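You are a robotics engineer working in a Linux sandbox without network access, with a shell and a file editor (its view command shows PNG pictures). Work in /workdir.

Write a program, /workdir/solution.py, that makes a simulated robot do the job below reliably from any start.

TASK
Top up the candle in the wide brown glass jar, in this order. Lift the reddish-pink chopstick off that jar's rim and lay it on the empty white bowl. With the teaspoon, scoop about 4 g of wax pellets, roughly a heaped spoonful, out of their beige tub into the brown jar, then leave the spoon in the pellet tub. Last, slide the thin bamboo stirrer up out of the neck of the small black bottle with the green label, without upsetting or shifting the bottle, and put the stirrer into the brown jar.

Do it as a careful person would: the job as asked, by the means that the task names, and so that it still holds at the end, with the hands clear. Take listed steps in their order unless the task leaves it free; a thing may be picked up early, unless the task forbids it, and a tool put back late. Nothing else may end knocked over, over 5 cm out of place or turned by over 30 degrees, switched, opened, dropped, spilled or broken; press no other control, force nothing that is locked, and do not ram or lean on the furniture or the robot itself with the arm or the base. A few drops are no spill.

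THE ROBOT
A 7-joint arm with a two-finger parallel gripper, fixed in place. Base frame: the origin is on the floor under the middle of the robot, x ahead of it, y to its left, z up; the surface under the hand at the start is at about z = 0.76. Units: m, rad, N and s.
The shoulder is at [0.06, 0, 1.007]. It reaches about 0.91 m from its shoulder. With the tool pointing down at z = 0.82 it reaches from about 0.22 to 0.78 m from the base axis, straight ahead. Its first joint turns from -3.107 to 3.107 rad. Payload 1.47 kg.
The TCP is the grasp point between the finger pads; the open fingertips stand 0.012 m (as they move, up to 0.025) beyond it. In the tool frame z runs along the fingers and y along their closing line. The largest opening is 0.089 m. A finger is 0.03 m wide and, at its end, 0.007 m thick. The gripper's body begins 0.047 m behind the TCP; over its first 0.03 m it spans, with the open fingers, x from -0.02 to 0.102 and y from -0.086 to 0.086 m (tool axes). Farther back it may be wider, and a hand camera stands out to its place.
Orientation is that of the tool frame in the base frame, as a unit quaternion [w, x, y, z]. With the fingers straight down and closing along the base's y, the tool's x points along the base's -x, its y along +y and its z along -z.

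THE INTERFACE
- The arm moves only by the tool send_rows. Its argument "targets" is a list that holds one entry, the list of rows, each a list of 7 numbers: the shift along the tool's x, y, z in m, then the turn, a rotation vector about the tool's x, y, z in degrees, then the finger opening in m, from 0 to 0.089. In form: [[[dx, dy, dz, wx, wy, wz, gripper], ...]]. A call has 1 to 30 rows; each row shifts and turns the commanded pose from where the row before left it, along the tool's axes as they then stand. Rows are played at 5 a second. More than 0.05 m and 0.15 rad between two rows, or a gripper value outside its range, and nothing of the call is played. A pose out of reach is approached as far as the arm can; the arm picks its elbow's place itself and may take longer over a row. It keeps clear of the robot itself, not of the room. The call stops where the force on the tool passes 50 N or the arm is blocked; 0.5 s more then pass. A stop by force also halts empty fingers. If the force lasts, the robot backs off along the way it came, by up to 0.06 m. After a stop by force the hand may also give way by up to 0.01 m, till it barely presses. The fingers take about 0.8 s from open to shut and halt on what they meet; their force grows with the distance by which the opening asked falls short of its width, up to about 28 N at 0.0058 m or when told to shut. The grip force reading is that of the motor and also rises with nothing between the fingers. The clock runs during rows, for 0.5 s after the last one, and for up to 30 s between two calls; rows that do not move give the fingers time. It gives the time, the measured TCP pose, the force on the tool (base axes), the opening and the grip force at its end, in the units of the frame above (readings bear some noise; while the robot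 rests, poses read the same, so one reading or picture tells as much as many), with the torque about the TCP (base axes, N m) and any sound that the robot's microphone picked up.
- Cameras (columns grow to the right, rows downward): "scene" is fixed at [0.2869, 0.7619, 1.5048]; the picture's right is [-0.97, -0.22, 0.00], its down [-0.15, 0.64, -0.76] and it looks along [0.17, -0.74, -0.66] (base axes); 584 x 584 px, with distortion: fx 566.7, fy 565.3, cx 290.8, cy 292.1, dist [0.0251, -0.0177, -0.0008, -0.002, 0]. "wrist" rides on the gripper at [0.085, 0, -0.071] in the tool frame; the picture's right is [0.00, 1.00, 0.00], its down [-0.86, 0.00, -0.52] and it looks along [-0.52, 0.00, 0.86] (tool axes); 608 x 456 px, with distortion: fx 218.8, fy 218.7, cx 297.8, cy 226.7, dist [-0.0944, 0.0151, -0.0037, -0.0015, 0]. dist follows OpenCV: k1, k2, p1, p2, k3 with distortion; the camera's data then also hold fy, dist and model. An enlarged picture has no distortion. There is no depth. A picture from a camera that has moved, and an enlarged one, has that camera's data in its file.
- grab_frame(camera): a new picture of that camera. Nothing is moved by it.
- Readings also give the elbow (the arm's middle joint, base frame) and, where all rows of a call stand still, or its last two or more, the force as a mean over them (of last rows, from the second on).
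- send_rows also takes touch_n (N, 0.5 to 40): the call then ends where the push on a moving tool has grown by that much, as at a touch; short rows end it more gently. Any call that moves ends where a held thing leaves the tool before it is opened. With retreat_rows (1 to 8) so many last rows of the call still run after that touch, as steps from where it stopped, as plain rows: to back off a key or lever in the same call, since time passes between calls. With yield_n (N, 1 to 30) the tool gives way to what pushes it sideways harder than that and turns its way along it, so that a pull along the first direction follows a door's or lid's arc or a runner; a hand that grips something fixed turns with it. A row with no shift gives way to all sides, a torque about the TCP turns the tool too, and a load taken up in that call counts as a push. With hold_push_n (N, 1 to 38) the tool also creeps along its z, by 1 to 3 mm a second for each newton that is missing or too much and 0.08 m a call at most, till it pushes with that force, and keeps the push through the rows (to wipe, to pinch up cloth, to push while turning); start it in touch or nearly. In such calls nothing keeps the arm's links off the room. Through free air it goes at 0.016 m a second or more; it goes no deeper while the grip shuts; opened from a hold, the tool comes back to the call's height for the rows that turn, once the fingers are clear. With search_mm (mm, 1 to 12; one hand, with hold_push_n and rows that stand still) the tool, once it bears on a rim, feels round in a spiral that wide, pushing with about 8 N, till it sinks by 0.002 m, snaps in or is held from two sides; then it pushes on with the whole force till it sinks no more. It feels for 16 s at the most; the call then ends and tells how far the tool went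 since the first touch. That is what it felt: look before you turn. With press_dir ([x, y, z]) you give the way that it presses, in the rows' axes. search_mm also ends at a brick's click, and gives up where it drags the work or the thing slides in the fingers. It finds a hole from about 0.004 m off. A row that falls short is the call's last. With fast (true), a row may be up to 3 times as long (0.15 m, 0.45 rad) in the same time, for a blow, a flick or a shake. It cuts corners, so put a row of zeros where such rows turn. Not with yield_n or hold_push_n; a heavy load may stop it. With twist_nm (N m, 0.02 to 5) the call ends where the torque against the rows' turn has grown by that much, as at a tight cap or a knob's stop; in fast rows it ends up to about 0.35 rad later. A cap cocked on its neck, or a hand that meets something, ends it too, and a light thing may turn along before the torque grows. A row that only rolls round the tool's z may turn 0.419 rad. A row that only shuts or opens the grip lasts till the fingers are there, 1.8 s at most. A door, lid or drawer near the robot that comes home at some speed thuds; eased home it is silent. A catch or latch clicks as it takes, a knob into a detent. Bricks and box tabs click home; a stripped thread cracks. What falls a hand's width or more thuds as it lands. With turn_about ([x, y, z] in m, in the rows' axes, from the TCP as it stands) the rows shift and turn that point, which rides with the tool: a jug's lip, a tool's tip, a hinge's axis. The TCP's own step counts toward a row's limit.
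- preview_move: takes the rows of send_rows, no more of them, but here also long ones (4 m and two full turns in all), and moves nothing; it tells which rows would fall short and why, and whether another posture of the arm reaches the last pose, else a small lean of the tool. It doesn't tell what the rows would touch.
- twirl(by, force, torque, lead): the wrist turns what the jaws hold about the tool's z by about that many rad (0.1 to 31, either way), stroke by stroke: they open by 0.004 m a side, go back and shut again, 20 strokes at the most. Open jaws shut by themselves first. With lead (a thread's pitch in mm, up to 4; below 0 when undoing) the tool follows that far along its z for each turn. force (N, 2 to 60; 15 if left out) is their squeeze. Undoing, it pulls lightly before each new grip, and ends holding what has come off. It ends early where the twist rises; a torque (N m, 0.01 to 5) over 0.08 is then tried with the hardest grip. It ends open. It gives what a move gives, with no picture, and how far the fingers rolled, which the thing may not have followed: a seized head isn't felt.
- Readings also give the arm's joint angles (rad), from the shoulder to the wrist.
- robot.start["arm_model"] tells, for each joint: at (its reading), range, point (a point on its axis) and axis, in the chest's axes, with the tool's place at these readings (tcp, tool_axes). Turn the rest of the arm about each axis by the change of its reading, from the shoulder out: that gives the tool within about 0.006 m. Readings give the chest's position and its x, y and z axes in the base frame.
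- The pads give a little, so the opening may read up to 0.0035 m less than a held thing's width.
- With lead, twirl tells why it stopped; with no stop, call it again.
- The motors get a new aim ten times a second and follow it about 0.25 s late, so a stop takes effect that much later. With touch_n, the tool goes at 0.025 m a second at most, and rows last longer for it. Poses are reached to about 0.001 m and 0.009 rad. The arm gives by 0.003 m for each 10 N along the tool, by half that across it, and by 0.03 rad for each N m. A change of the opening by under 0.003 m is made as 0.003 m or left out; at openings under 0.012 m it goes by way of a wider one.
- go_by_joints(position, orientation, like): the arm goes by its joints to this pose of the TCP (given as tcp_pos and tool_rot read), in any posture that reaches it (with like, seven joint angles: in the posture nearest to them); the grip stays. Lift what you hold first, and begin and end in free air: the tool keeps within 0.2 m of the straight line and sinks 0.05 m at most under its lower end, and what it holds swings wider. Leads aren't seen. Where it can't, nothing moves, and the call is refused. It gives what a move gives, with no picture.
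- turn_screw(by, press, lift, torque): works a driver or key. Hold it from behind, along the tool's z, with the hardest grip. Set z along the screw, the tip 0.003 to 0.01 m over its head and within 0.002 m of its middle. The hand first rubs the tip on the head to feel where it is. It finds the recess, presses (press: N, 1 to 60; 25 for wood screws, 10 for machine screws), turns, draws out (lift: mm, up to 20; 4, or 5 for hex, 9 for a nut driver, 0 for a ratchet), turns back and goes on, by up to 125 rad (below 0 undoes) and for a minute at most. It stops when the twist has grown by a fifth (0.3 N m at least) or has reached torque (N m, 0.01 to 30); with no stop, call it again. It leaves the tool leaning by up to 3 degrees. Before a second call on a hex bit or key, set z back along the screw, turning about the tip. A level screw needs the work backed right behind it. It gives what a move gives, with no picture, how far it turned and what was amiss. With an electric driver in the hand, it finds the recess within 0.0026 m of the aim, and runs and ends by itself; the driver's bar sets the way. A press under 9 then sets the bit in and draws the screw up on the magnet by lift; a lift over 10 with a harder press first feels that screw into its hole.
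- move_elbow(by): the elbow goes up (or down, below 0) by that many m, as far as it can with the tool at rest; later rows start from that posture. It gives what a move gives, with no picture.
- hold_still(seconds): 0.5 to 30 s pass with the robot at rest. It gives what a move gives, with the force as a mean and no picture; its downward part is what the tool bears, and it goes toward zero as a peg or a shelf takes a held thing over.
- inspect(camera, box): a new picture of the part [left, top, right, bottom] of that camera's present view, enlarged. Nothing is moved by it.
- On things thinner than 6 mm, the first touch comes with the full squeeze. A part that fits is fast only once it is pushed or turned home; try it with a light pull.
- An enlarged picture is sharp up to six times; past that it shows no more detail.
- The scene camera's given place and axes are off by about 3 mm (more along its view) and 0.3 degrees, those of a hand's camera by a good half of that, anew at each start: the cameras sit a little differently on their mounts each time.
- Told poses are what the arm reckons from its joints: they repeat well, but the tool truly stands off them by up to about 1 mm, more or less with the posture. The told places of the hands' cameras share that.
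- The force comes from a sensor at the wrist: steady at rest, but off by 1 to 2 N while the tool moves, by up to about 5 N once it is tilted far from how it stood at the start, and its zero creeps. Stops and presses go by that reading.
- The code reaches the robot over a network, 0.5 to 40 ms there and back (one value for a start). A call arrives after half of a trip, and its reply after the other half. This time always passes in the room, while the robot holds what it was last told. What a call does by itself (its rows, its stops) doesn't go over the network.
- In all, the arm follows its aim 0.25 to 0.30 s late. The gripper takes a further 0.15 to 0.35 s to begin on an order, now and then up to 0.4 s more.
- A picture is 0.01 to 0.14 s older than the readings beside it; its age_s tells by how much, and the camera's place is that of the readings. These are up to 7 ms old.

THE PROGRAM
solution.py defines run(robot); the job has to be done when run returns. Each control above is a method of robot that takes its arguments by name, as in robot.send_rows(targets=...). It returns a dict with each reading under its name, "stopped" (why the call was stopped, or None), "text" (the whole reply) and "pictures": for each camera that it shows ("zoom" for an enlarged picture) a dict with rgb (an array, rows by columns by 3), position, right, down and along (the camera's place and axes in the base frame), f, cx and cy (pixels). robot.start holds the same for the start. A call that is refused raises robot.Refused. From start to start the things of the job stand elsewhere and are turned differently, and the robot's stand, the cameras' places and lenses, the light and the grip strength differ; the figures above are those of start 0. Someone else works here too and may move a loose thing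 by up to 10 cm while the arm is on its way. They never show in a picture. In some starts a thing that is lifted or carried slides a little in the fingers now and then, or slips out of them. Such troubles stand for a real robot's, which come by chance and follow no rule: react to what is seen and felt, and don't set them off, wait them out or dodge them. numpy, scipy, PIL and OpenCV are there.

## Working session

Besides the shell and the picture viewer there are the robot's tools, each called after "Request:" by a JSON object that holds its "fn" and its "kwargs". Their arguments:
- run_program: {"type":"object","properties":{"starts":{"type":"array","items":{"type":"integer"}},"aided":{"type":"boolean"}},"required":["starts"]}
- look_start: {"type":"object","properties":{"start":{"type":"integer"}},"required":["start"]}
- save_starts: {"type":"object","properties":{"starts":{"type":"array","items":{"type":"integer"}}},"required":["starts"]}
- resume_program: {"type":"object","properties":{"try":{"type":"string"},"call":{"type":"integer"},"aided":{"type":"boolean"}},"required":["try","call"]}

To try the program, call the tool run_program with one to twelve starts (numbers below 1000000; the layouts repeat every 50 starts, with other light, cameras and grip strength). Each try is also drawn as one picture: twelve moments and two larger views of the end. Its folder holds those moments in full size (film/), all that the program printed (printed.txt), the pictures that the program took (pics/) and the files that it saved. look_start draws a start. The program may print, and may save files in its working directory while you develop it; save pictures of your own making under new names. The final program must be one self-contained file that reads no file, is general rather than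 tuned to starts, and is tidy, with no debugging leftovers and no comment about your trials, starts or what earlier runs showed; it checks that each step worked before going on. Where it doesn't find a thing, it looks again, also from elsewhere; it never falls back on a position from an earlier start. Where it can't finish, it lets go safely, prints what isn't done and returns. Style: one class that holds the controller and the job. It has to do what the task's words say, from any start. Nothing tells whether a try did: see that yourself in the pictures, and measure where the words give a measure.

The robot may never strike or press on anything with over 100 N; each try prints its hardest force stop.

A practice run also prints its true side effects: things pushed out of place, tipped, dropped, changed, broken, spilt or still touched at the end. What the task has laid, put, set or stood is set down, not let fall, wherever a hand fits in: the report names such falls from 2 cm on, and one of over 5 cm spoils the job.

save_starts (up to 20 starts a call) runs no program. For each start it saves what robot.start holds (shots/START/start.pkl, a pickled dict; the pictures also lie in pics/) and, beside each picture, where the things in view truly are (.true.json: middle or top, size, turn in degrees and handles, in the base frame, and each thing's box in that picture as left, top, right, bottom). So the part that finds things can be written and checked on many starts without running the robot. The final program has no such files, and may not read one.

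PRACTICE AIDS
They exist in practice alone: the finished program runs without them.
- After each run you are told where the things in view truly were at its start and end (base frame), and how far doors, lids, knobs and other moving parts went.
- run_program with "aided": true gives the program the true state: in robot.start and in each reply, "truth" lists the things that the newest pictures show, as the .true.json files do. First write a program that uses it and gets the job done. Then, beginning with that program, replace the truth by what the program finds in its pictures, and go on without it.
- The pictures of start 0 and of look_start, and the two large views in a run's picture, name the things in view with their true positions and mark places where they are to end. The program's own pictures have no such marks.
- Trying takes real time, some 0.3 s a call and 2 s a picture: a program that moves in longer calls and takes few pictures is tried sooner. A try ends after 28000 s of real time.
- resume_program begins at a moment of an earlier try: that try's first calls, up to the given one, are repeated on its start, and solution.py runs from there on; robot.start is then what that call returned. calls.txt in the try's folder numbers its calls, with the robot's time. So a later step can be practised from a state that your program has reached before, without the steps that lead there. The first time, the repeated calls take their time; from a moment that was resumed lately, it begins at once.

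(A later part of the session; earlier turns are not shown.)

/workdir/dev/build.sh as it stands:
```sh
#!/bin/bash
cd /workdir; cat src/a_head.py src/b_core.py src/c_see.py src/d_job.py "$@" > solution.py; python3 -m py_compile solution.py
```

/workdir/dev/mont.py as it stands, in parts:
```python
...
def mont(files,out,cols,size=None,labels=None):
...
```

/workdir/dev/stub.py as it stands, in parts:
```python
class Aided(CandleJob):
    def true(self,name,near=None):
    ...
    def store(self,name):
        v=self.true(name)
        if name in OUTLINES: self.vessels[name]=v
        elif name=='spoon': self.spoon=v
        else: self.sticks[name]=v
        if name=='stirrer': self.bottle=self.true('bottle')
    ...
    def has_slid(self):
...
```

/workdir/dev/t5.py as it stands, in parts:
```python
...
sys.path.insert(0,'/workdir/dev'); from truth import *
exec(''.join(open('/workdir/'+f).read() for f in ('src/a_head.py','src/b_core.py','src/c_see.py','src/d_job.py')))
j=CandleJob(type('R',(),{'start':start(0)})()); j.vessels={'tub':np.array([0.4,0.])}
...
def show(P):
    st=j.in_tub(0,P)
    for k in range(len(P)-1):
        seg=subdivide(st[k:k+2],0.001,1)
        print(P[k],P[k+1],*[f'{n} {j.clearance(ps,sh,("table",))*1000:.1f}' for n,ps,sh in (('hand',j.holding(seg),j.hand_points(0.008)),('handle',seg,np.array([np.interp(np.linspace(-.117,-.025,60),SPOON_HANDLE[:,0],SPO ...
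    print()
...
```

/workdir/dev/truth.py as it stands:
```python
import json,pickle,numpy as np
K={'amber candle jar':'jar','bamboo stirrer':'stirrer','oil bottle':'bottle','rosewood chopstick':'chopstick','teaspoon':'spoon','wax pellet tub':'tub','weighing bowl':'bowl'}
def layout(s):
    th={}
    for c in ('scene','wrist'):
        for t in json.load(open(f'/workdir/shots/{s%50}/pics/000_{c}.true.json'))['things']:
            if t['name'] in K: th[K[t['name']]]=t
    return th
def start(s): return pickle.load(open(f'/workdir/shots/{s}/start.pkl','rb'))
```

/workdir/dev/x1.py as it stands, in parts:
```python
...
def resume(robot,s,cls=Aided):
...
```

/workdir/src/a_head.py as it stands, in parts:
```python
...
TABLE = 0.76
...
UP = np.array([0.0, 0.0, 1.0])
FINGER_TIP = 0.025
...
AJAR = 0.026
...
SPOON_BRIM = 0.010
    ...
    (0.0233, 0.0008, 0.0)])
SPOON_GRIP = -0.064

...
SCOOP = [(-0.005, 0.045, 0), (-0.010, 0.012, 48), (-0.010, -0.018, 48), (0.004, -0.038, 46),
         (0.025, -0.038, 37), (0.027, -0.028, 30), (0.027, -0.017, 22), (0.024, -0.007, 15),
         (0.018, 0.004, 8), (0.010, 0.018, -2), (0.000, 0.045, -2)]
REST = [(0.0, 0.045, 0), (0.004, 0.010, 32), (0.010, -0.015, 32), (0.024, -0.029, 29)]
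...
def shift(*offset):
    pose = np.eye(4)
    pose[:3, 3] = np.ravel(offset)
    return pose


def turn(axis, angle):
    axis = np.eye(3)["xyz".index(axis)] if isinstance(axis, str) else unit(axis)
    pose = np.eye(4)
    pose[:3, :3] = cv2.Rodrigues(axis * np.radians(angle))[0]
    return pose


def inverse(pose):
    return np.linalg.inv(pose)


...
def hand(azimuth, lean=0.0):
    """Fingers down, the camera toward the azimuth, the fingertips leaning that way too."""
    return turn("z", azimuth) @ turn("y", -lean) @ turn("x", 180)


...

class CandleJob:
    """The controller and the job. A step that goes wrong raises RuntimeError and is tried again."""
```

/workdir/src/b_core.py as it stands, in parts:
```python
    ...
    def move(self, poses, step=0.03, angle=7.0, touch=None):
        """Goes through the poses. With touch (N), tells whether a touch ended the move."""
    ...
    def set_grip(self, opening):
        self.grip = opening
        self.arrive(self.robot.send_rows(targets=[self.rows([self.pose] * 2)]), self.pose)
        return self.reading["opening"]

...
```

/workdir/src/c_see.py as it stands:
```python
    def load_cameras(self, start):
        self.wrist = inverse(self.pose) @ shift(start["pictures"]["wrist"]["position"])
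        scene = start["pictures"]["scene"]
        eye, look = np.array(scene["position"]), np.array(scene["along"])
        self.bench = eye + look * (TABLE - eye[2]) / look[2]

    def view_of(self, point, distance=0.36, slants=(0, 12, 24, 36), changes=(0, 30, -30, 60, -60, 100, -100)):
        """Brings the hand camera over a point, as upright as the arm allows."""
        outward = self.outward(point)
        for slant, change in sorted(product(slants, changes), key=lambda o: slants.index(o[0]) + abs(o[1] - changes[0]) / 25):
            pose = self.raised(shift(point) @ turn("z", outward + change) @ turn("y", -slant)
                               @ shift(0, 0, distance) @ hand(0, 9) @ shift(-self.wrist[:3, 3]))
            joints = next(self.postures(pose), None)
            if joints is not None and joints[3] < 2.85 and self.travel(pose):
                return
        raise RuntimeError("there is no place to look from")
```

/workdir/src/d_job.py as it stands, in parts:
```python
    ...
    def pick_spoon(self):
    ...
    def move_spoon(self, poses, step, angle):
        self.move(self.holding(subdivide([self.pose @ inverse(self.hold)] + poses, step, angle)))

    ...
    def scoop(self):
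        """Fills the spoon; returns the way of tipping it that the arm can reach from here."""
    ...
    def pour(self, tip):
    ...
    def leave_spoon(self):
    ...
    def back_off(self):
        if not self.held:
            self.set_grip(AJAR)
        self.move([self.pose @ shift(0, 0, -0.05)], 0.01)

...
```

View /tmp/m.png

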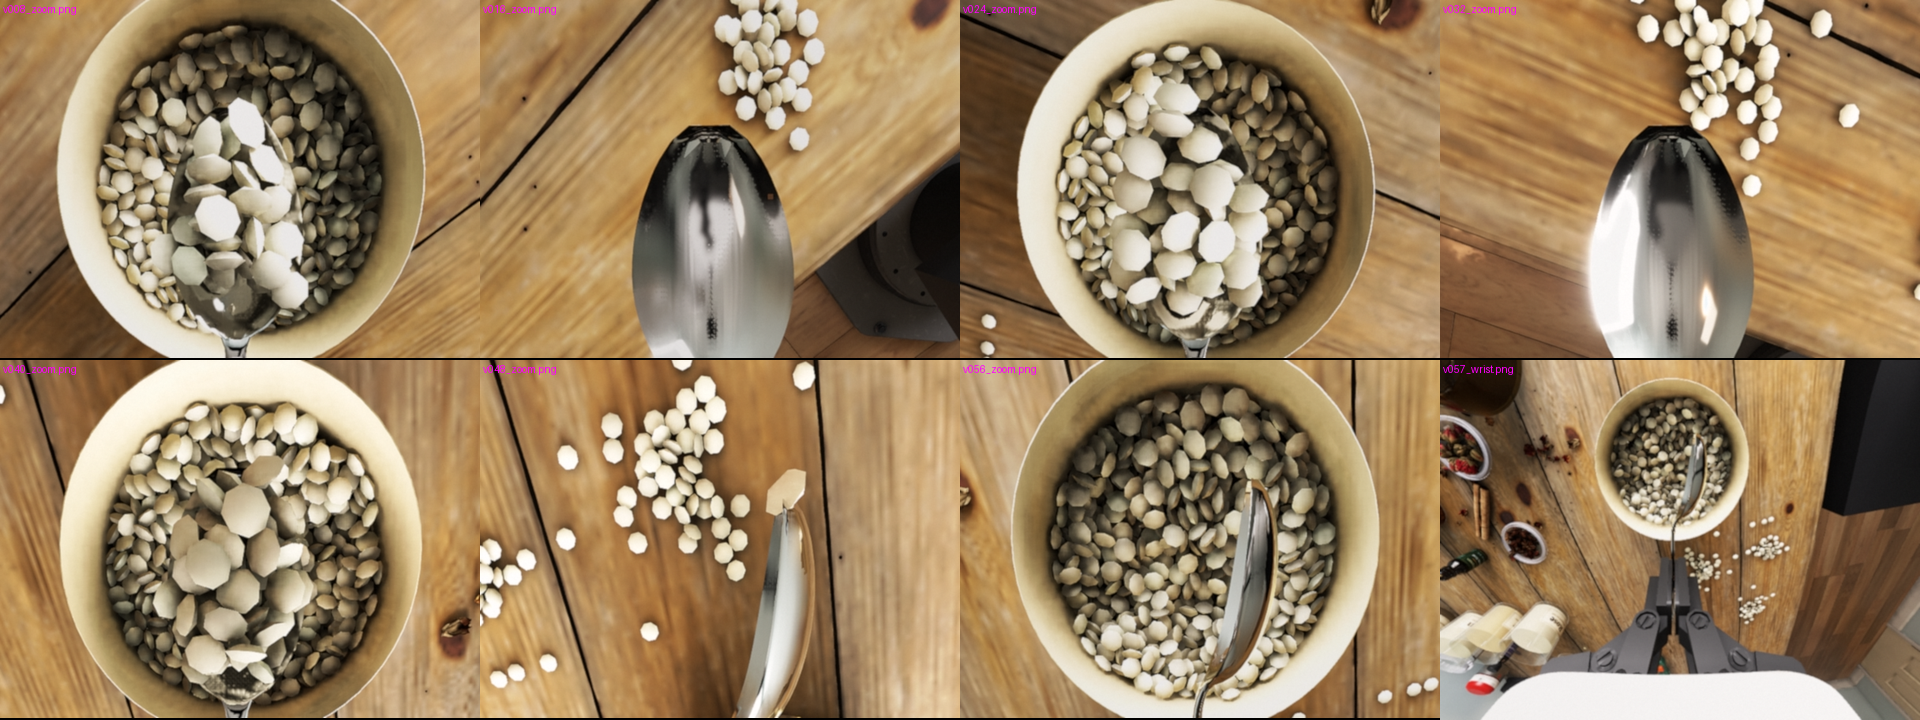

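```bash
cd /workdir
cat > dev/x2.py <<'E'
def run(robot):
    job=resume(robot,8); job.grip=AJAR; r=job.robot
    def st(tag):
        r.grab_frame(camera='wrist'); t=r.truth['spoon']; print(tag,t['centre'],t['yaw'],t['tilt'],job.reading['opening']); return job.true('spoon')
    def hold(u,lean=5): return shift(u,0,0.016*np.sin(np.radians(abs(lean)))-SPOON_BRIM)@hand(0,lean)@shift(0,0,-FINGER_TIP)
    def grasp(u,lean=5):
        s=st('before'); job.set_grip(AJAR); g=s@hold(u,lean); job.move([shift(UP*0.03)@g,shift(UP*0.006)@g],0.01)
        job.move([shift(UP*-0.006)@g],0.0015,touch=2.0); job.move([shift(UP*0.0005)@job.pose]); job.set_grip(0.0); st(f'shut {u}'); g=job.pose
        job.move([shift(UP*0.03)@g],0.005); r.hold_still(seconds=8); job.set_grip(0.0); st('lifted'); return g
    def put(g,h=0.0):
        job.move([shift(UP*h)@g],0.005); job.set_grip(0.018); r.hold_still(seconds=1); job.move([shift(UP*(0.04+h))@g],0.01); st(f'put {h}')
    s=st('start'); job.move([shift(UP*0.03)@job.pose])
    put(grasp(-0.042))
    put(grasp(-0.052))
    s=st('press'); job.set_grip(0.0); g=s@hold(-0.104,0); job.move([shift(UP*0.03)@g,shift(UP*0.010)@g],0.01)
    job.move([shift(UP*-0.004)@g],0.0015,touch=3.0); st('pressed'); job.move([shift(UP*0.03)@g],0.004); r.hold_still(seconds=2); st('after press')
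    put(grasp(-0.064))
    put(grasp(-0.064),0.02)
    put(grasp(-0.064),0.06)
    put(grasp(-0.064),0.12)
E
dev/build.sh dev/aided.py dev/stub.py dev/x1.py dev/x2.py; python3 - <<'E'
import sys; sys.path.insert(0,'/workdir/dev')
from truth import *
print([layout(s)['spoon']['tilt'] for s in range(50)])
E
```

```text
[0, 0, 0, 0, 0, 0, 0, 0, 0, 0, 0, 0, 0, 0, 0, 0, 0, 0, 0, 0, 0, 0, 0, 0, 0, 0, 0, 0, 0, 0, 0, 0, 0, 0, 0, 0, 0, 0, 0, 0, 0, 0, 0, 0, 0, 0, 0, 0, 0, 0]
```

Request:
{"fn": "resume_program", "kwargs": {"try": "013_start8", "call": 62, "aided": true}}

```text
start 8: the program ran to its end; ended at 246 s after 106 calls; force stops 0; side effects: none; picture: runs/014_start8/film.png
truly, at the start (base frame, m): rosewood chopstick middle [0.602, 0.066, 0.843], turned 77.0 degrees; weighing bowl middle [0.717, -0.146, 0.788], turned -114.0 degrees; teaspoon middle [0.446, 0.024, 0.767], turned -99.0 degrees; wax pellet tub middle [0.388, -0.155, 0.804], turned -102.0 degrees; amber candle jar middle [0.609, 0.043, 0.817], turned -90.0 degrees; bamboo stirrer middle [0.762, 0.264, 0.838], turned 78.0 degrees; oil bottle middle [0.763, 0.27, 0.79], turned -102.0 degrees
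truly, at the end (base frame, m): rosewood chopstick middle [0.704, -0.153, 0.82], turned -150.0 degrees; weighing bowl middle [0.717, -0.146, 0.788], turned -114.0 degrees; teaspoon middle [0.421, 0.05, 0.768], turned -122.0 degrees; wax pellet tub middle [0.388, -0.155, 0.804], turned -102.0 degrees; amber candle jar middle [0.609, 0.043, 0.817], turned -90.0 degrees; bamboo stirrer middle [0.762, 0.264, 0.838], turned 78.0 degrees; oil bottle middle [0.763, 0.27, 0.79], turned -102.0 degrees; rose petal middle [0.529, 0.154, 0.763], turned 8.0 degrees; rose petal middle [0.565, 0.141, 0.763], turned -119.0 degrees; rose petal middle [0.562, 0.149, 0.763], turned 11.0 degrees; rose petal middle [0.544, 0.168, 0.763], turned 6.0 degrees; rose petal middle [0.571, 0.155, 0.763], turned -80.0 degrees; rose petal middle [0.587, 0.148, 0.763], turned -57.0 degrees; rose petal middle [0.621, 0.107, 0.762], turned 7.0 degrees; rose petal middle [0.669, 0.072, 0.763], turned -9.0 degrees; rose bud middle [0.651, 0.124, 0.765], turned -79.0 degrees
.037, 0.767] -100.0 13 0.0179
shut -0.052 [0.461, -0.037, 0.767] -101.0 7 0.0073
   [26] MOVED spoon [0.461, -0.037, 0.767] -101.0 -> [0.461, -0.037, 0.798] -101.0 tilt 7 tcp [0.4626, -0.0301, 0.8175]
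lifted [0.461, -0.037, 0.798] -101.0 7 0.0073
   [30] MOVED spoon [0.461, -0.037, 0.798] -101.0 -> [0.461, -0.037, 0.768] -101.0 tilt 7 tcp [0.4627, -0.0304, 0.7866]
put 0.0 [0.462, -0.037, 0.767] -101.0 13 0.0179
press [0.462, -0.037, 0.767] -101.0 13 0.0179
pressed [0.46, -0.037, 0.767] -101.0 1 0.0
after press [0.46, -0.036, 0.767] -101.0 5 0.0
before [0.46, -0.036, 0.767] -101.0 5 0.0
shut -0.064 [0.46, -0.037, 0.767] -101.0 5 0.0081
   [50] MOVED spoon [0.46, -0.037, 0.767] -101.0 -> [0.46, -0.036, 0.798] -101.0 tilt 5 tcp [0.4637, -0.0169, 0.8172]
lifted [0.46, -0.036, 0.798] -101.0 4 0.0081
   [54] MOVED spoon [0.46, -0.036, 0.798] -101.0 -> [0.46, -0.036, 0.767] -101.0 tilt 4 tcp [0.4637, -0.0169, 0.7863]
put 0.0 [0.46, -0.037, 0.767] -101.0 0 0.0185
before [0.46, -0.037, 0.767] -101.0 0 0.0185
shut -0.064 [0.46, -0.036, 0.767] -101.0 0 0.0075
   [66] MOVED spoon [0.46, -0.036, 0.767] -101.0 -> [0.46, -0.035, 0.798] -101.0 tilt 1 tcp [0.4635, -0.0177, 0.8169]
lifted [0.46, -0.036, 0.798] -101.0 1 0.0075
   [71] MOVED spoon [0.46, -0.036, 0.788] -101.0 -> [0.461, -0.034, 0.767] -102.0 tilt 0 tcp [0.4635, -0.0186, 0.8067]
put 0.02 [0.461, -0.034, 0.767] -102.0 0 0.0185
before [0.461, -0.034, 0.767] -102.0 0 0.0185
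shut -0.064 [0.462, -0.034, 0.767] -103.0 0 0.0081
   [82] MOVED spoon [0.462, -0.034, 0.767] -103.0 -> [0.461, -0.034, 0.798] -102.0 tilt 2 tcp [0.4655, -0.0155, 0.8171]
lifted [0.461, -0.034, 0.798] -102.0 2 0.0081
   [86] MOVED spoon [0.461, -0.034, 0.798] -102.0 -> [0.462, -0.034, 0.828] -102.0 tilt 2 tcp [0.4655, -0.0153, 0.8469]
   [87] MOVED spoon [0.462, -0.034, 0.828] -102.0 -> [0.467, -0.011, 0.767] -102.0 tilt 13 tcp [0.4658, -0.0153, 0.8467]
put 0.06 [0.467, -0.011, 0.767] -102.0 13 0.0179
before [0.467, -0.011, 0.767] -102.0 13 0.0179
shut -0.064 [0.466, -0.011, 0.767] -104.0 13 0.0081
   [98] MOVED spoon [0.466, -0.011, 0.767] -104.0 -> [0.467, -0.011, 0.798] -104.0 tilt 13 tcp [0.471, 0.0083, 0.8172]
lifted [0.466, -0.011, 0.798] -104.0 13 0.0081
   [102] MOVED spoon [0.466, -0.011, 0.798] -104.0 -> [0.466, -0.01, 0.888] -104.0 tilt 13 tcp [0.4709, 0.0095, 0.9077]
   [103] MOVED spoon [0.466, -0.01, 0.888] -104.0 -> [0.421, 0.05, 0.768] -122.0 tilt 176 tcp [0.4707, 0.0084, 0.9077]
put 0.12 [0.421, 0.05, 0.768] -122.0 176 0.0185
```

```bash
cd /workdir; grep -v MOVED runs/014_start8/printed.txt | head -12
```

```text
start [0.461, -0.036, 0.767] -98.0 13 0.026
before [0.461, -0.036, 0.767] -98.0 13 0.026
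shut -0.042 [0.461, -0.036, 0.767] -99.0 10 0.0065
lifted [0.46, -0.036, 0.798] -100.0 10 0.0065
put 0.0 [0.461, -0.037, 0.767] -100.0 13 0.0179
before [0.461, -0.037, 0.767] -100.0 13 0.0179
shut -0.052 [0.461, -0.037, 0.767] -101.0 7 0.0073
lifted [0.461, -0.037, 0.798] -101.0 7 0.0073
put 0.0 [0.462, -0.037, 0.767] -101.0 13 0.0179
press [0.462, -0.037, 0.767] -101.0 13 0.0179
pressed [0.46, -0.037, 0.767] -101.0 1 0.0
after press [0.46, -0.036, 0.767] -101.0 5 0.0
```

```bash
cd /workdir; sed -i 's/^SPOON_GRIP = -0.064/SPOON_GRIP = -0.052/' src/a_head.py; python3 - <<'E'
s=open('dev/t5.py').read(); s=s[:s.index('show([(')]+'show(SCOOP); show(REST)\n'; open('dev/t5.py','w').write(s)
E
python3 dev/t5.py; cat > dev/x3.py <<'E'
def run(robot):
    job=resume(robot,8); job.grip=AJAR; r=job.robot
    def st(tag):
        t=r.truth['spoon']; print(tag,t['centre'],t['yaw'],t['tilt'],job.reading['opening'])
    r.grab_frame(camera='wrist'); job.store('spoon'); job.move([shift(UP*0.05)@job.pose])
    job.pick_spoon(); st('picked')
    for k in range(3):
        tip=job.scoop(); st('scooped'); 
        if k<2:
            o=job.pose@inverse(job.hold); job.move_spoon([o@turn('y',40)@turn('x',70),o],0.01,5); job.has_slid(); st('dumped')
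    job.pour(tip); st('poured'); job.leave_spoon(); st('left')
E
dev/build.sh dev/aided.py dev/stub.py dev/x1.py dev/x3.py
```

```text
(-0.005, 0.045, 0) (-0.01, 0.012, 48) hand 37.1 handle 45.1 bowl 40.2
(-0.01, 0.012, 48) (-0.01, -0.018, 48) hand 16.0 handle 24.1 bowl 32.7
(-0.01, -0.018, 48) (0.004, -0.038, 46) hand 7.2 handle 14.7 bowl 33.2
(0.004, -0.038, 46) (0.025, -0.038, 37) hand 7.5 handle 12.5 bowl 10.4
(0.025, -0.038, 37) (0.027, -0.028, 30) hand 18.6 handle 11.6 bowl 7.5
(0.027, -0.028, 30) (0.027, -0.017, 22) hand 15.9 handle 10.1 bowl 6.9
(0.027, -0.017, 22) (0.024, -0.007, 15) hand 11.7 handle 9.6 bowl 7.2
(0.024, -0.007, 15) (0.018, 0.004, 8) hand 6.6 handle 9.6 bowl 10.2
(0.018, 0.004, 8) (0.01, 0.018, -2) hand 5.3 handle 11.2 bowl 16.5
(0.01, 0.018, -2) (0.0, 0.045, -2) hand 7.1 handle 14.3 bowl 31.1

(0.0, 0.045, 0) (0.004, 0.01, 32) hand 32.7 handle 41.5 bowl 33.0
(0.004, 0.01, 32) (0.01, -0.015, 32) hand 13.3 handle 20.7 bowl 25.6
(0.01, -0.015, 32) (0.024, -0.029, 29) hand 10.1 handle 8.2 bowl 10.3
```

Request:
{"fn": "resume_program", "kwargs": {"try": "013_start8", "call": 62, "aided": true}}

```text
start 8: the program crashed; ended at 98 s after 16 calls; force stops 0; side effects: none; picture: runs/015_start8/film.png
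truly, at the start (base frame, m): rosewood chopstick middle [0.602, 0.066, 0.843], turned 77.0 degrees; weighing bowl middle [0.717, -0.146, 0.788], turned -114.0 degrees; teaspoon middle [0.446, 0.024, 0.767], turned -99.0 degrees; wax pellet tub middle [0.388, -0.155, 0.804], turned -102.0 degrees; amber candle jar middle [0.609, 0.043, 0.817], turned -90.0 degrees; bamboo stirrer middle [0.762, 0.264, 0.838], turned 78.0 degrees; oil bottle middle [0.763, 0.27, 0.79], turned -102.0 degrees
truly, at the end (base frame, m): rosewood chopstick middle [0.704, -0.153, 0.82], turned -150.0 degrees; weighing bowl middle [0.717, -0.146, 0.788], turned -114.0 degrees; teaspoon middle [0.453, -0.023, 0.767], turned -98.0 degrees; wax pellet tub middle [0.388, -0.155, 0.804], turned -102.0 degrees; amber candle jar middle [0.609, 0.043, 0.817], turned -90.0 degrees; bamboo stirrer middle [0.762, 0.264, 0.838], turned 78.0 degrees; oil bottle middle [0.763, 0.27, 0.79], turned -102.0 degrees; rose petal middle [0.529, 0.154, 0.763], turned 8.0 degrees; rose petal middle [0.565, 0.141, 0.763], turned -119.0 degrees; rose petal middle [0.562, 0.149, 0.763], turned 11.0 degrees; rose petal middle [0.621, 0.107, 0.762], turned 7.0 degrees; rose petal middle [0.544, 0.168, 0.763], turned 6.0 degrees; rose petal middle [0.571, 0.155, 0.763], turned -80.0 degrees; rose petal middle [0.587, 0.148, 0.763], turned -57.0 degrees; rose petal middle [0.669, 0.072, 0.763], turned -9.0 degrees; rose bud middle [0.66, 0.112, 0.765], turned -78.0 degrees
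   [16] stopped: stopped in row 5: the held thing left the tool; the commanded pose is now the measured one
Traceback (most recent call last):
  File "solution.py", line 860, in run
    job.pick_spoon(); st('picked')
    ~~~~~~~~~~~~~~^^
  File "solution.py", line 546, in pick_spoon
    self.move([shift(UP * 0.11) @ self.pose], 0.02)
    ~~~~~~~~~^^^^^^^^^^^^^^^^^^^^^^^^^^^^^^^^^^^^^^
  File "solution.py", line 321, in move
    if not self.arrive(reading, part[-1]):
           ~~~~~~~~~~~^^^^^^^^^^^^^^^^^^^
  File "solution.py", line 311, in arrive
    raise RuntimeError(f"the {name} slipped out of the fingers")
RuntimeError: the spoon slipped out of the fingers
```

```bash
cd /workdir/runs/015_start8; python3 - <<'E'
import json
for l in open('log.jsonl'):
    d=json.loads(l)
    if d['n']>8 and (d['tcp_pos'] or d['tag']): s=d['truth']['spoon']; print(d['n'],d['what'],d['time_s'],d['tag'],d['tcp_pos'],d['opening'],d['contact_force'],s['centre'],s['yaw'],s['tilt'])
E
cat printed.txt | head; cat calls.txt | tail -8; grep -h "hold spoon" ../010_start7/printed.txt
```

```text
9 send_rows 89.8  [0.4617, -0.0292, 0.7979] 0.026 [0.2, 0.1, 0.2] [0.461, -0.036, 0.767] -98.0 13
10 grab_frame None confirm spoon None None None [0.461, -0.036, 0.767] -98.0 13
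11 send_rows 90.8  [0.4623, -0.0291, 0.7926] 0.026 [0.2, 0.0, 0.2] [0.461, -0.036, 0.767] -98.0 13
12 send_rows 92.7  [0.4622, -0.029, 0.7866] 0.026 [0.0, 0.2, 0.6] [0.461, -0.036, 0.767] -98.0 13
13 send_rows 93.5  [0.4623, -0.029, 0.7866] 0.026 [0.2, 0.2, 0.5] [0.461, -0.036, 0.767] -98.0 13
14 send_rows 95.3  [0.4623, -0.029, 0.7866] 0.0073 [0.3, 0.2, 0.3] [0.461, -0.036, 0.767] -100.0 13
15 send_rows 96.5  [0.462, -0.0292, 0.7972] 0.0073 [0.3, 0.2, -0.1] [0.461, -0.036, 0.778] -100.0 13
16 send_rows 97.9  [0.4614, -0.0294, 0.8779] 0.0 [0.0, -0.1, 0.1] [0.453, -0.023, 0.767] -98.0 13
   [16] stopped: stopped in row 5: the held thing left the tool; the commanded pose is now the measured one
Traceback (most recent call last):
  File "solution.py", line 860, in run
    job.pick_spoon(); st('picked')
    ~~~~~~~~~~~~~~^^
  File "solution.py", line 546, in pick_spoon
71 89.8 s send_rows
72 89.8 s grab_frame
73 90.8 s send_rows
74 92.7 s send_rows
75 93.5 s send_rows
76 95.3 s send_rows
77 96.5 s send_rows
78 97.9 s send_rows
   [51] hold spoon: off [-0.   0.  -0.7] tilt 0 vs 0 op 0.008
   [56] hold spoon: off [-0.3  0.8  3.2] tilt 11 vs 0 op 0.008
   [62] hold spoon: off [0.  0.8 0.2] tilt 7 vs 0 op 0.008
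   [70] hold spoon: off [0.4 0.3 1.3] tilt 9 vs 0 op 0.008
```

```bash
cd /workdir; python3 - <<'E'
s=open('dev/x3.py').read()
s=s.replace("    job.pick_spoon(); st('picked')\n","""    for k in range(4):
        try: job.pick_spoon(); st('picked'); break
        except RuntimeError as e: print(e); job.back_off(); job.store('spoon'); st('retry')
""")
open('dev/x3.py','w').write(s)
E
dev/build.sh dev/aided.py dev/stub.py dev/x1.py dev/x3.py
```

```text
(no output)
```

Request:
{"fn": "resume_program", "kwargs": {"try": "013_start8", "call": 62, "aided": true}}

```text
start 8: the program ran to its end; ended at 209 s after 74 calls; force stops 0; side effects: none; picture: runs/016_start8/film.png
truly, at the start (base frame, m): rosewood chopstick middle [0.602, 0.066, 0.843], turned 77.0 degrees; weighing bowl middle [0.717, -0.146, 0.788], turned -114.0 degrees; teaspoon middle [0.446, 0.024, 0.767], turned -99.0 degrees; wax pellet tub middle [0.388, -0.155, 0.804], turned -102.0 degrees; amber candle jar middle [0.609, 0.043, 0.817], turned -90.0 degrees; bamboo stirrer middle [0.762, 0.264, 0.838], turned 78.0 degrees; oil bottle middle [0.763, 0.27, 0.79], turned -102.0 degrees
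truly, at the end (base frame, m): rosewood chopstick middle [0.704, -0.153, 0.82], turned -150.0 degrees; weighing bowl middle [0.717, -0.146, 0.788], turned -114.0 degrees; teaspoon middle [0.375, -0.145, 0.841], turned -59.0 degrees; wax pellet tub middle [0.391, -0.16, 0.804], turned -102.0 degrees; amber candle jar middle [0.609, 0.043, 0.817], turned -90.0 degrees; bamboo stirrer middle [0.762, 0.264, 0.838], turned 78.0 degrees; oil bottle middle [0.763, 0.27, 0.79], turned -102.0 degrees; rose petal middle [0.529, 0.154, 0.763], turned 8.0 degrees; rose petal middle [0.565, 0.141, 0.763], turned -119.0 degrees; rose petal middle [0.562, 0.149, 0.763], turned 11.0 degrees; rose petal middle [0.544, 0.168, 0.763], turned 6.0 degrees
picked [0.46, -0.036, 0.888] -99.0 11 0.0073
scooped [0.357, -0.12, 0.889] -53.0 15 0.0073
dumped [0.357, -0.12, 0.89] -54.0 18 0.0068
scooped [0.36, -0.122, 0.89] -54.0 25 0.0068
   [46] hold spoon: off [-0.6  3.3 -4.3] tilt 87 vs 2 op 0.0029
dumped [0.357, -0.123, 0.893] -60.0 87 0.0029
scooped [0.358, -0.124, 0.895] -60.0 86 0.0029
   [57] hold spoon: off [ 0.6  3.8 -6.6] tilt 86 vs 0 op 0.0029
poured [0.577, 0.085, 0.897] -60.0 87 0.0029
   [65] hold spoon: off [  0.1   2.8 -10.1] tilt 87 vs 0 op 0.0029
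left [0.375, -0.145, 0.841] -59.0 87 0.0179
```

```bash
cd /workdir
cat > dev/data.py <<'E'
import json,glob,os,numpy as np,cv2
def pictures(pattern,tags=None):
    """yields (label, picture dict, log entry with the latest pose)"""
    for d in sorted(glob.glob('/workdir/runs/'+pattern)):
        if not os.path.exists(d+'/log.jsonl'): continue
        last={}
        for l in open(d+'/log.jsonl'):
            e=json.loads(l)
            if e['tcp_pos']: last={k:e[k] for k in('tcp_pos','tool_rot','opening')}
            if e['what']=='start': continue
            for k,p in e['pics'].items():
                if tags and not any(e['tag'].startswith(t) for t in tags): continue
                f=f"{d}/v{e['n']:03d}_{k}.png"; p=dict(p); p['rgb']=cv2.imread(f)[...,::-1].copy(); p['file']=f
                yield f"{os.path.basename(d)}:{e['n']}",p,{**e,**last}
E
python3 - <<'E'
import sys; sys.path.insert(0,'dev')
from data import *; from mont import mont
P=list(pictures('013*',['survey'])); print({k:v for k,v in P[0][1].items() if k!='rgb'})
mont([p['file'] for _,p,_ in P[:6]],'/tmp/m.png',3,None,[l for l,_,_ in P])
P=list(pictures('013*',['zoom'])); print({k:v for k,v in P[0][1].items() if k!='rgb'},P[0][1]['rgb'].shape)
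mont([p['file'] for _,p,_ in P],'/tmp/m2.png',6,300,[l for l,_,_ in P])
E
```

```text
{'position': [0.3448, -0.3548, 1.2982], 'right': [-0.7806, -0.625, 0.0012], 'down': [-0.6152, 0.7686, 0.1753], 'along': [-0.1105, 0.1361, -0.9846], 'f': 218.8, 'cx': 297.8, 'cy': 226.7, 'fy': 218.7, 'dist': [-0.0944, 0.0151, -0.0037, -0.0015, 0.0], 'model': 'radial', 'age_s': 0.104, 'file': '/workdir/runs/013_start16/v002_wrist.png'}
{'position': [0.6643, 0.0586, 1.1091], 'right': [-0.6563, -0.7544, -0.0038], 'down': [-0.7167, 0.6249, -0.3095], 'along': [0.2358, -0.2004, -0.9509], 'f': 879.8, 'cx': 304.3, 'cy': 565.6, 'age_s': 0.079, 'file': '/workdir/runs/013_start16/v081_zoom.png'} (454, 608, 3)
```

View /tmp/m.png

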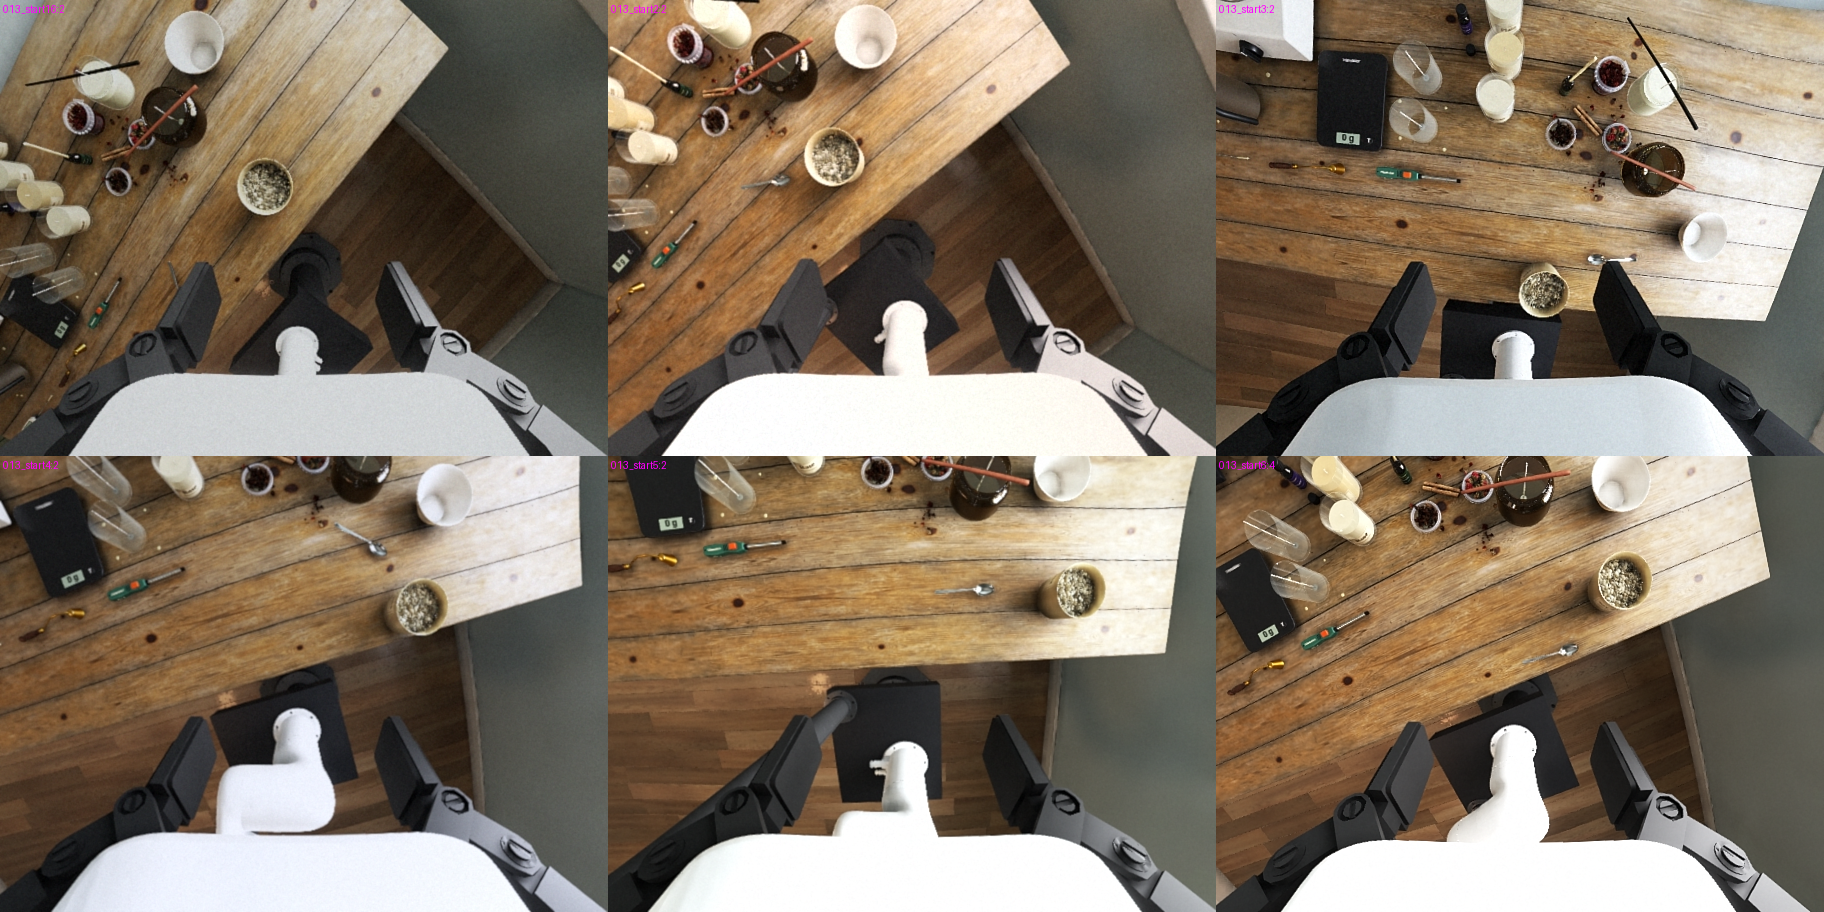

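View /tmp/m2.png

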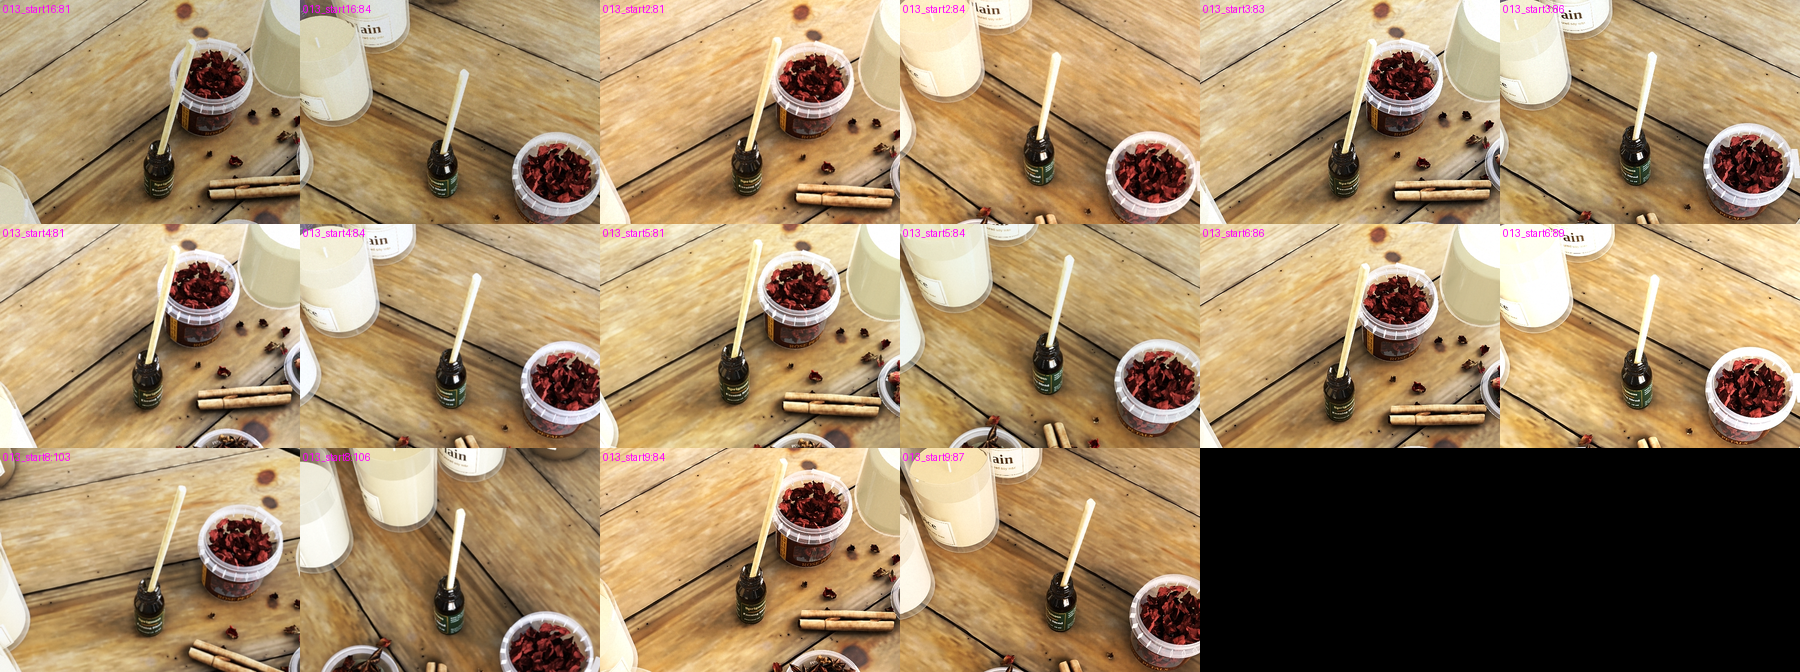

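```bash
cd /workdir
python3 - <<'E'
s=open('src/a_head.py').read()
i=s.index('class CandleJob:')
open('src/a_head.py','w').write(s[:i]); open('src/a3_class.py','w').write(s[i:])
s=open('dev/build.sh').read().replace('src/a_head.py','src/a_head.py src/a2_pic.py src/a3_class.py'); open('dev/build.sh','w').write(s)
for f in ('dev/fake.py','dev/t5.py'):
    s=open(f).read().replace("'src/a_head.py',","'src/a_head.py','src/a2_pic.py','src/a3_class.py',"); open(f,'w').write(s)
E
cat > src/a2_pic.py <<'E'
# -------------------------------------------------------------------- reading pictures

def develop(picture):
    """Adds the layers that the scores read: colour (light, red, yellow, roughness) and edges."""
    red, green, blue = np.moveaxis(np.log(picture["rgb"].astype(np.float32) + 20), 2, 0)
    colour = cv2.GaussianBlur(np.dstack([(red + green + blue) / 3, red - green, green - blue]), (0, 0), 0.7)
    slope = (cv2.Sobel(colour, -1, 1, 0) + 1j * cv2.Sobel(colour, -1, 0, 1)) / 8
    energy, grain = (np.abs(slope) ** 2).sum(2), (slope ** 2).sum(2)
    grain = np.dstack([grain.real, grain.imag])
    edges = grain / (cv2.dilate(energy, np.ones((3, 3))) + 2e-4)[..., None]
    lined = np.linalg.norm(cv2.GaussianBlur(grain, (0, 0), 2), axis=2)
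    rough = np.sqrt(np.maximum(cv2.GaussianBlur(energy, (0, 0), 2) - lined, 0))
    return {"fy": picture["f"], "dist": np.zeros(5), **picture, "position": np.array(picture["position"]),
            "axes": np.array([picture["right"], picture["down"], picture["along"]]),
            "colour": np.dstack([colour, rough]), "edges": edges}


def project(picture, points):
    """The columns and rows at which a picture shows the points."""
    x, y, z = np.moveaxis(((points - picture["position"]) @ picture["axes"].T).astype(np.float32), -1, 0)
    z = np.maximum(z, 0.47 * np.hypot(x, y) + 1e-6)
    x, y = x / z, y / z
    k1, k2, p1, p2, k3 = map(float, picture["dist"])
    square = x * x + y * y
    scale = 1 + square * (k1 + square * (k2 + square * k3)) + 2 * (p1 * y + p2 * x)
    return (picture["cx"] + picture["f"] * (x * scale + p2 * square),
            picture["cy"] + picture["fy"] * (y * scale + p1 * square))


def read(layer, columns, rows):
    """A layer's channels at these places; not a number where they are out of sight."""
    count = columns.size
    maps = [np.resize(part, (count // 1024 + 1, 1024)) for part in (columns, rows)]
    values = cv2.remap(layer, *maps, cv2.INTER_LINEAR, borderValue=(np.nan,) * 4)
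    return values.reshape(-1, layer.shape[2])[:count].T.reshape(-1, *columns.shape)


def colours(picture, points):
    return read(picture["colour"], *project(picture, points))


def average(values):
    """The mean along the last axis of what is in sight, or not a number if that is too little."""
    seen = np.isfinite(values).sum(-1)
    return np.nansum(values, -1) / np.where(3 * seen > values.shape[-1], seen, np.nan)


def match(picture, outlines):
    """How well edges run along outlines (..., point, xyz), from about 0 to 1."""
    columns, rows = project(picture, outlines)
    across, down = np.gradient(columns, axis=-1), np.gradient(rows, axis=-1)
    real, imaginary = np.nan_to_num(read(picture["edges"], columns, rows))
    agreement = real * (down * down - across * across) - 2 * imaginary * across * down
    return (agreement / (across * across + down * down + 1e-9)).mean(-1)


def pixel_size(picture, point):
    return np.linalg.norm(point - picture["position"]) / picture["f"]


def lattice(*ranges):
    return np.stack(np.meshgrid(*ranges, indexing="ij"), -1).reshape(-1, len(ranges))


def patch(centre, radius, step):
    """Places (x, y) that cover a disc."""
    offsets = lattice(*[np.arange(-(radius // step), radius // step + 1) * step] * 2)
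    return centre[:2] + offsets[np.linalg.norm(offsets, axis=1) <= radius]


def circle(radius, height, count):
    angles = np.linspace(0, 2 * np.pi, count, endpoint=False)
    return np.c_[radius * np.cos(angles), radius * np.sin(angles), np.full(count, height)]


def placed(shape, places):
    """A shape at each of the places (x, y) or (x, y, azimuth) on the table."""
    spin = np.exp(1j * np.radians(places[:, 2:])) if places.shape[1] > 2 else 1.0
    flat = (shape[:, 0] + 1j * shape[:, 1]) * spin + places[:, :1] + 1j * places[:, 1:2]
    return np.stack([flat.real, flat.imag, np.broadcast_to(TABLE + shape[:, 2], flat.shape)], -1)


def rate(score, guesses):
    parts = [score(guesses[begin:begin + 10000]) for begin in range(0, len(guesses), 10000)]
    return np.nan_to_num(np.concatenate(parts), nan=-9.0)


def best(score, guesses, count):
    return guesses[np.argsort(-rate(score, guesses))[:count]]


def climb(score, guess, steps):
    """The top of the score next to the guess, as (score, place)."""
    moves = lattice(*[(0.0, -step, step) for step in steps])
    for _ in range(4):
        for _ in range(12):
            values = rate(score, guess + moves)
            guess = guess + moves[values.argmax()]
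            if not values.argmax():
                break
        moves = moves / 2
    return values.max(), guess


def peaks(score, guesses, steps, count=1):
    """The highest tops of the score that lie apart, as (score, place)."""
    guesses, tops = best(score, guesses, 3000), []
    while len(guesses) and len(tops) < count + 2:
        tops.append(climb(score, guesses[0], steps))
        guesses = guesses[np.linalg.norm(guesses[:, :2] - guesses[0, :2], axis=1) > 8 * steps[0]]
    return sorted(tops, key=lambda top: -top[0])[:count]


E
cat > dev/pv.py <<'E'
import sys,time; sys.path.insert(0,'/workdir/dev')
from data import *; from truth import layout,start,K
exec(''.join(open('/workdir/src/'+f).read() for f in ('a_head.py','a2_pic.py','a3_class.py','b_core.py','c_see.py','d_job.py')))
def shots(cam,S=range(50)):
    for s in S:
        st=start(s); p=dict(st['pictures'][cam]); p['file']=f'/workdir/shots/{s}/pics/000_{cam}.png'
        yield f'{cam}{s}',p,dict(truth=layout(s),tag=cam,tcp_pos=st['tcp_pos'],tool_rot=st['tool_rot'],opening=st['opening'],held=None)
def visible(p,c,m=25):
    u,v=project(p,np.array(c,float)[None]); H,W=p['rgb'].shape[:2]
    return m<u[0]<W-m and m<v[0]<(H-m if p['f']>300 else 300)
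E
cat > dev/p1.py <<'E'
from pv import *
import collections
R={'bowl':(0.064,0.056),'tub':(0.057,0.088),'jar':(0.061,0.055)}
rows=collections.defaultdict(list)
for lab,p,e in [*shots('scene'),*shots('wrist'),*pictures('013*',['survey','find bowl','find tub','find jar'])]:
    p=develop(p)
    for n,(r,h) in R.items():
        if n not in e['truth']: continue
        c=np.array(e['truth'][n]['centre'])
        if not visible(p,c,40): continue
        ring=circle(r,h,48); sc=lambda g: match(p,placed(ring,g)); px=pixel_size(p,c)
        v,g=peaks(sc,patch(c,0.012,px),(px,px))[0]
        disc=np.vstack([circle(0.018,h-0.015,6),circle(0.034,h-0.015,12)])
        a=colours(p,placed(disc,g[None]))[:,0]; b=colours(p,placed(circle(r+0.03,h/2,18),g[None]))[:,0]
        a=np.nanmedian(a,1); b=np.nanmedian(b,1)
        rows[n,e['tag'][:4]].append([v,np.linalg.norm(g-c[:2])*1000,a[0],a[0]-b[0],a[1],a[2],a[1]+a[2]-b[1]-b[2],a[3],b[3]])
np.set_printoptions(precision=2,suppress=True,linewidth=150)
print('match err light dlight red yellow dchroma rough roughout')
for k in sorted(rows):
    a=np.array(rows[k]); print(k,len(a)); print(np.nanpercentile(a,[0,50,100],axis=0).round(3))
E
cd dev; OMP_NUM_THREADS=1 python3 p1.py 2>&1 | grep -v Warn
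```

```text
match err light dlight red yellow dchroma rough roughout
('bowl', 'find') 49
[[ 0.43  0.69  5.19  0.02  0.   -0.01 -0.39  0.01  0.01]
 [ 0.62  2.46  5.37  0.15  0.02  0.06 -0.23  0.01  0.02]
 [ 0.84  5.34  5.57  0.33  0.08  0.09 -0.1   0.01  0.02]]
('bowl', 'scen') 50
[[ 0.32  1.37  5.13 -0.27 -0.05 -0.01 -0.46  0.    0.01]
 [ 0.64  5.42  5.46  0.25  0.01  0.03 -0.3   0.01  0.02]
 [ 0.82 19.73  5.62  0.65  0.09  0.13  0.08  0.02  0.03]]
('bowl', 'surv') 4
[[ 0.46  2.31  5.31 -0.09  0.01  0.   -0.3   0.01  0.01]
 [ 0.68  3.91  5.41  0.2   0.01  0.03 -0.22  0.01  0.02]
 [ 0.77  5.26  5.5   0.39  0.07  0.06 -0.04  0.01  0.02]]
('bowl', 'wris') 39
[[ 0.19  1.03  3.98 -0.69 -0.02  0.01 -0.4   0.01  0.01]
 [ 0.58  4.45  5.42  0.14  0.03  0.04 -0.16  0.01  0.02]
 [ 0.78 15.58  5.6   0.44  0.12  0.12  0.01  0.04  0.03]]
('jar', 'find') 54
[[ 0.3   0.53  3.8  -1.   -0.    0.15 -0.17  0.01  0.02]
 [ 0.65  2.45  4.1  -0.81  0.14  0.24 -0.04  0.03  0.03]
 [ 0.79  6.79  5.23  0.29  0.21  0.55  0.16  0.06  0.03]]
('jar', 'scen') 50
[[ 0.21  0.84  3.71 -1.24  0.09  0.08 -0.12  0.03  0.02]
 [ 0.4   5.03  4.08 -0.85  0.18  0.24  0.03  0.07  0.03]
 [ 0.52 14.25  5.13  0.34  0.35  0.44  0.6   0.12  0.06]]
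('jar', 'surv') 5
[[ 0.28  1.6   3.98 -0.84  0.1   0.17 -0.16  0.05  0.02]
 [ 0.38  2.64  4.22 -0.6   0.15  0.21 -0.14  0.07  0.03]
 [ 0.48  5.32  4.3  -0.3   0.17  0.26  0.17  0.11  0.04]]
('jar', 'wris') 44
[[ 0.09  0.37  3.71 -1.31  0.   -0.   -0.23  0.02  0.02]
 [ 0.32  4.5   4.17 -0.61  0.19  0.21 -0.03  0.07  0.04]
 [ 0.41 15.6   4.57 -0.18  0.35  0.33  0.42  0.13  0.06]]
('tub', 'find') 48
[[ 0.26  0.4   3.51 -1.36 -0.01 -0.05 -0.47  0.02  0.01]
 [ 0.59  2.96  4.89 -0.05  0.05  0.16 -0.24  0.11  0.02]
 [ 0.79  5.84  5.35  0.35  0.12  0.25 -0.01  0.17  0.04]]
('tub', 'scen') 50
[[ 0.48  1.4   4.49 -0.82 -0.02  0.08 -0.45  0.06  0.01]
 [ 0.63  4.97  5.01  0.14  0.06  0.18 -0.31  0.11  0.02]
 [ 0.72 19.88  5.5   0.52  0.13  0.27  0.2   0.16  0.04]]
('tub', 'surv') 8
[[ 0.56  0.9   4.8  -0.25  0.04  0.13 -0.34  0.08  0.02]
 [ 0.58  3.52  4.93  0.02  0.08  0.2  -0.23  0.1   0.02]
 [ 0.64  6.01  5.16  0.11  0.12  0.22 -0.05  0.13  0.03]]
('tub', 'wris') 38
[[ 0.35  0.34  4.57 -0.42  0.01  0.12 -0.35  0.07  0.01]
 [ 0.58  2.62  5.   -0.05  0.08  0.19 -0.21  0.1   0.02]
 [ 0.74  7.66  5.24  0.23  0.2   0.31  0.25  0.15  0.03]]
```

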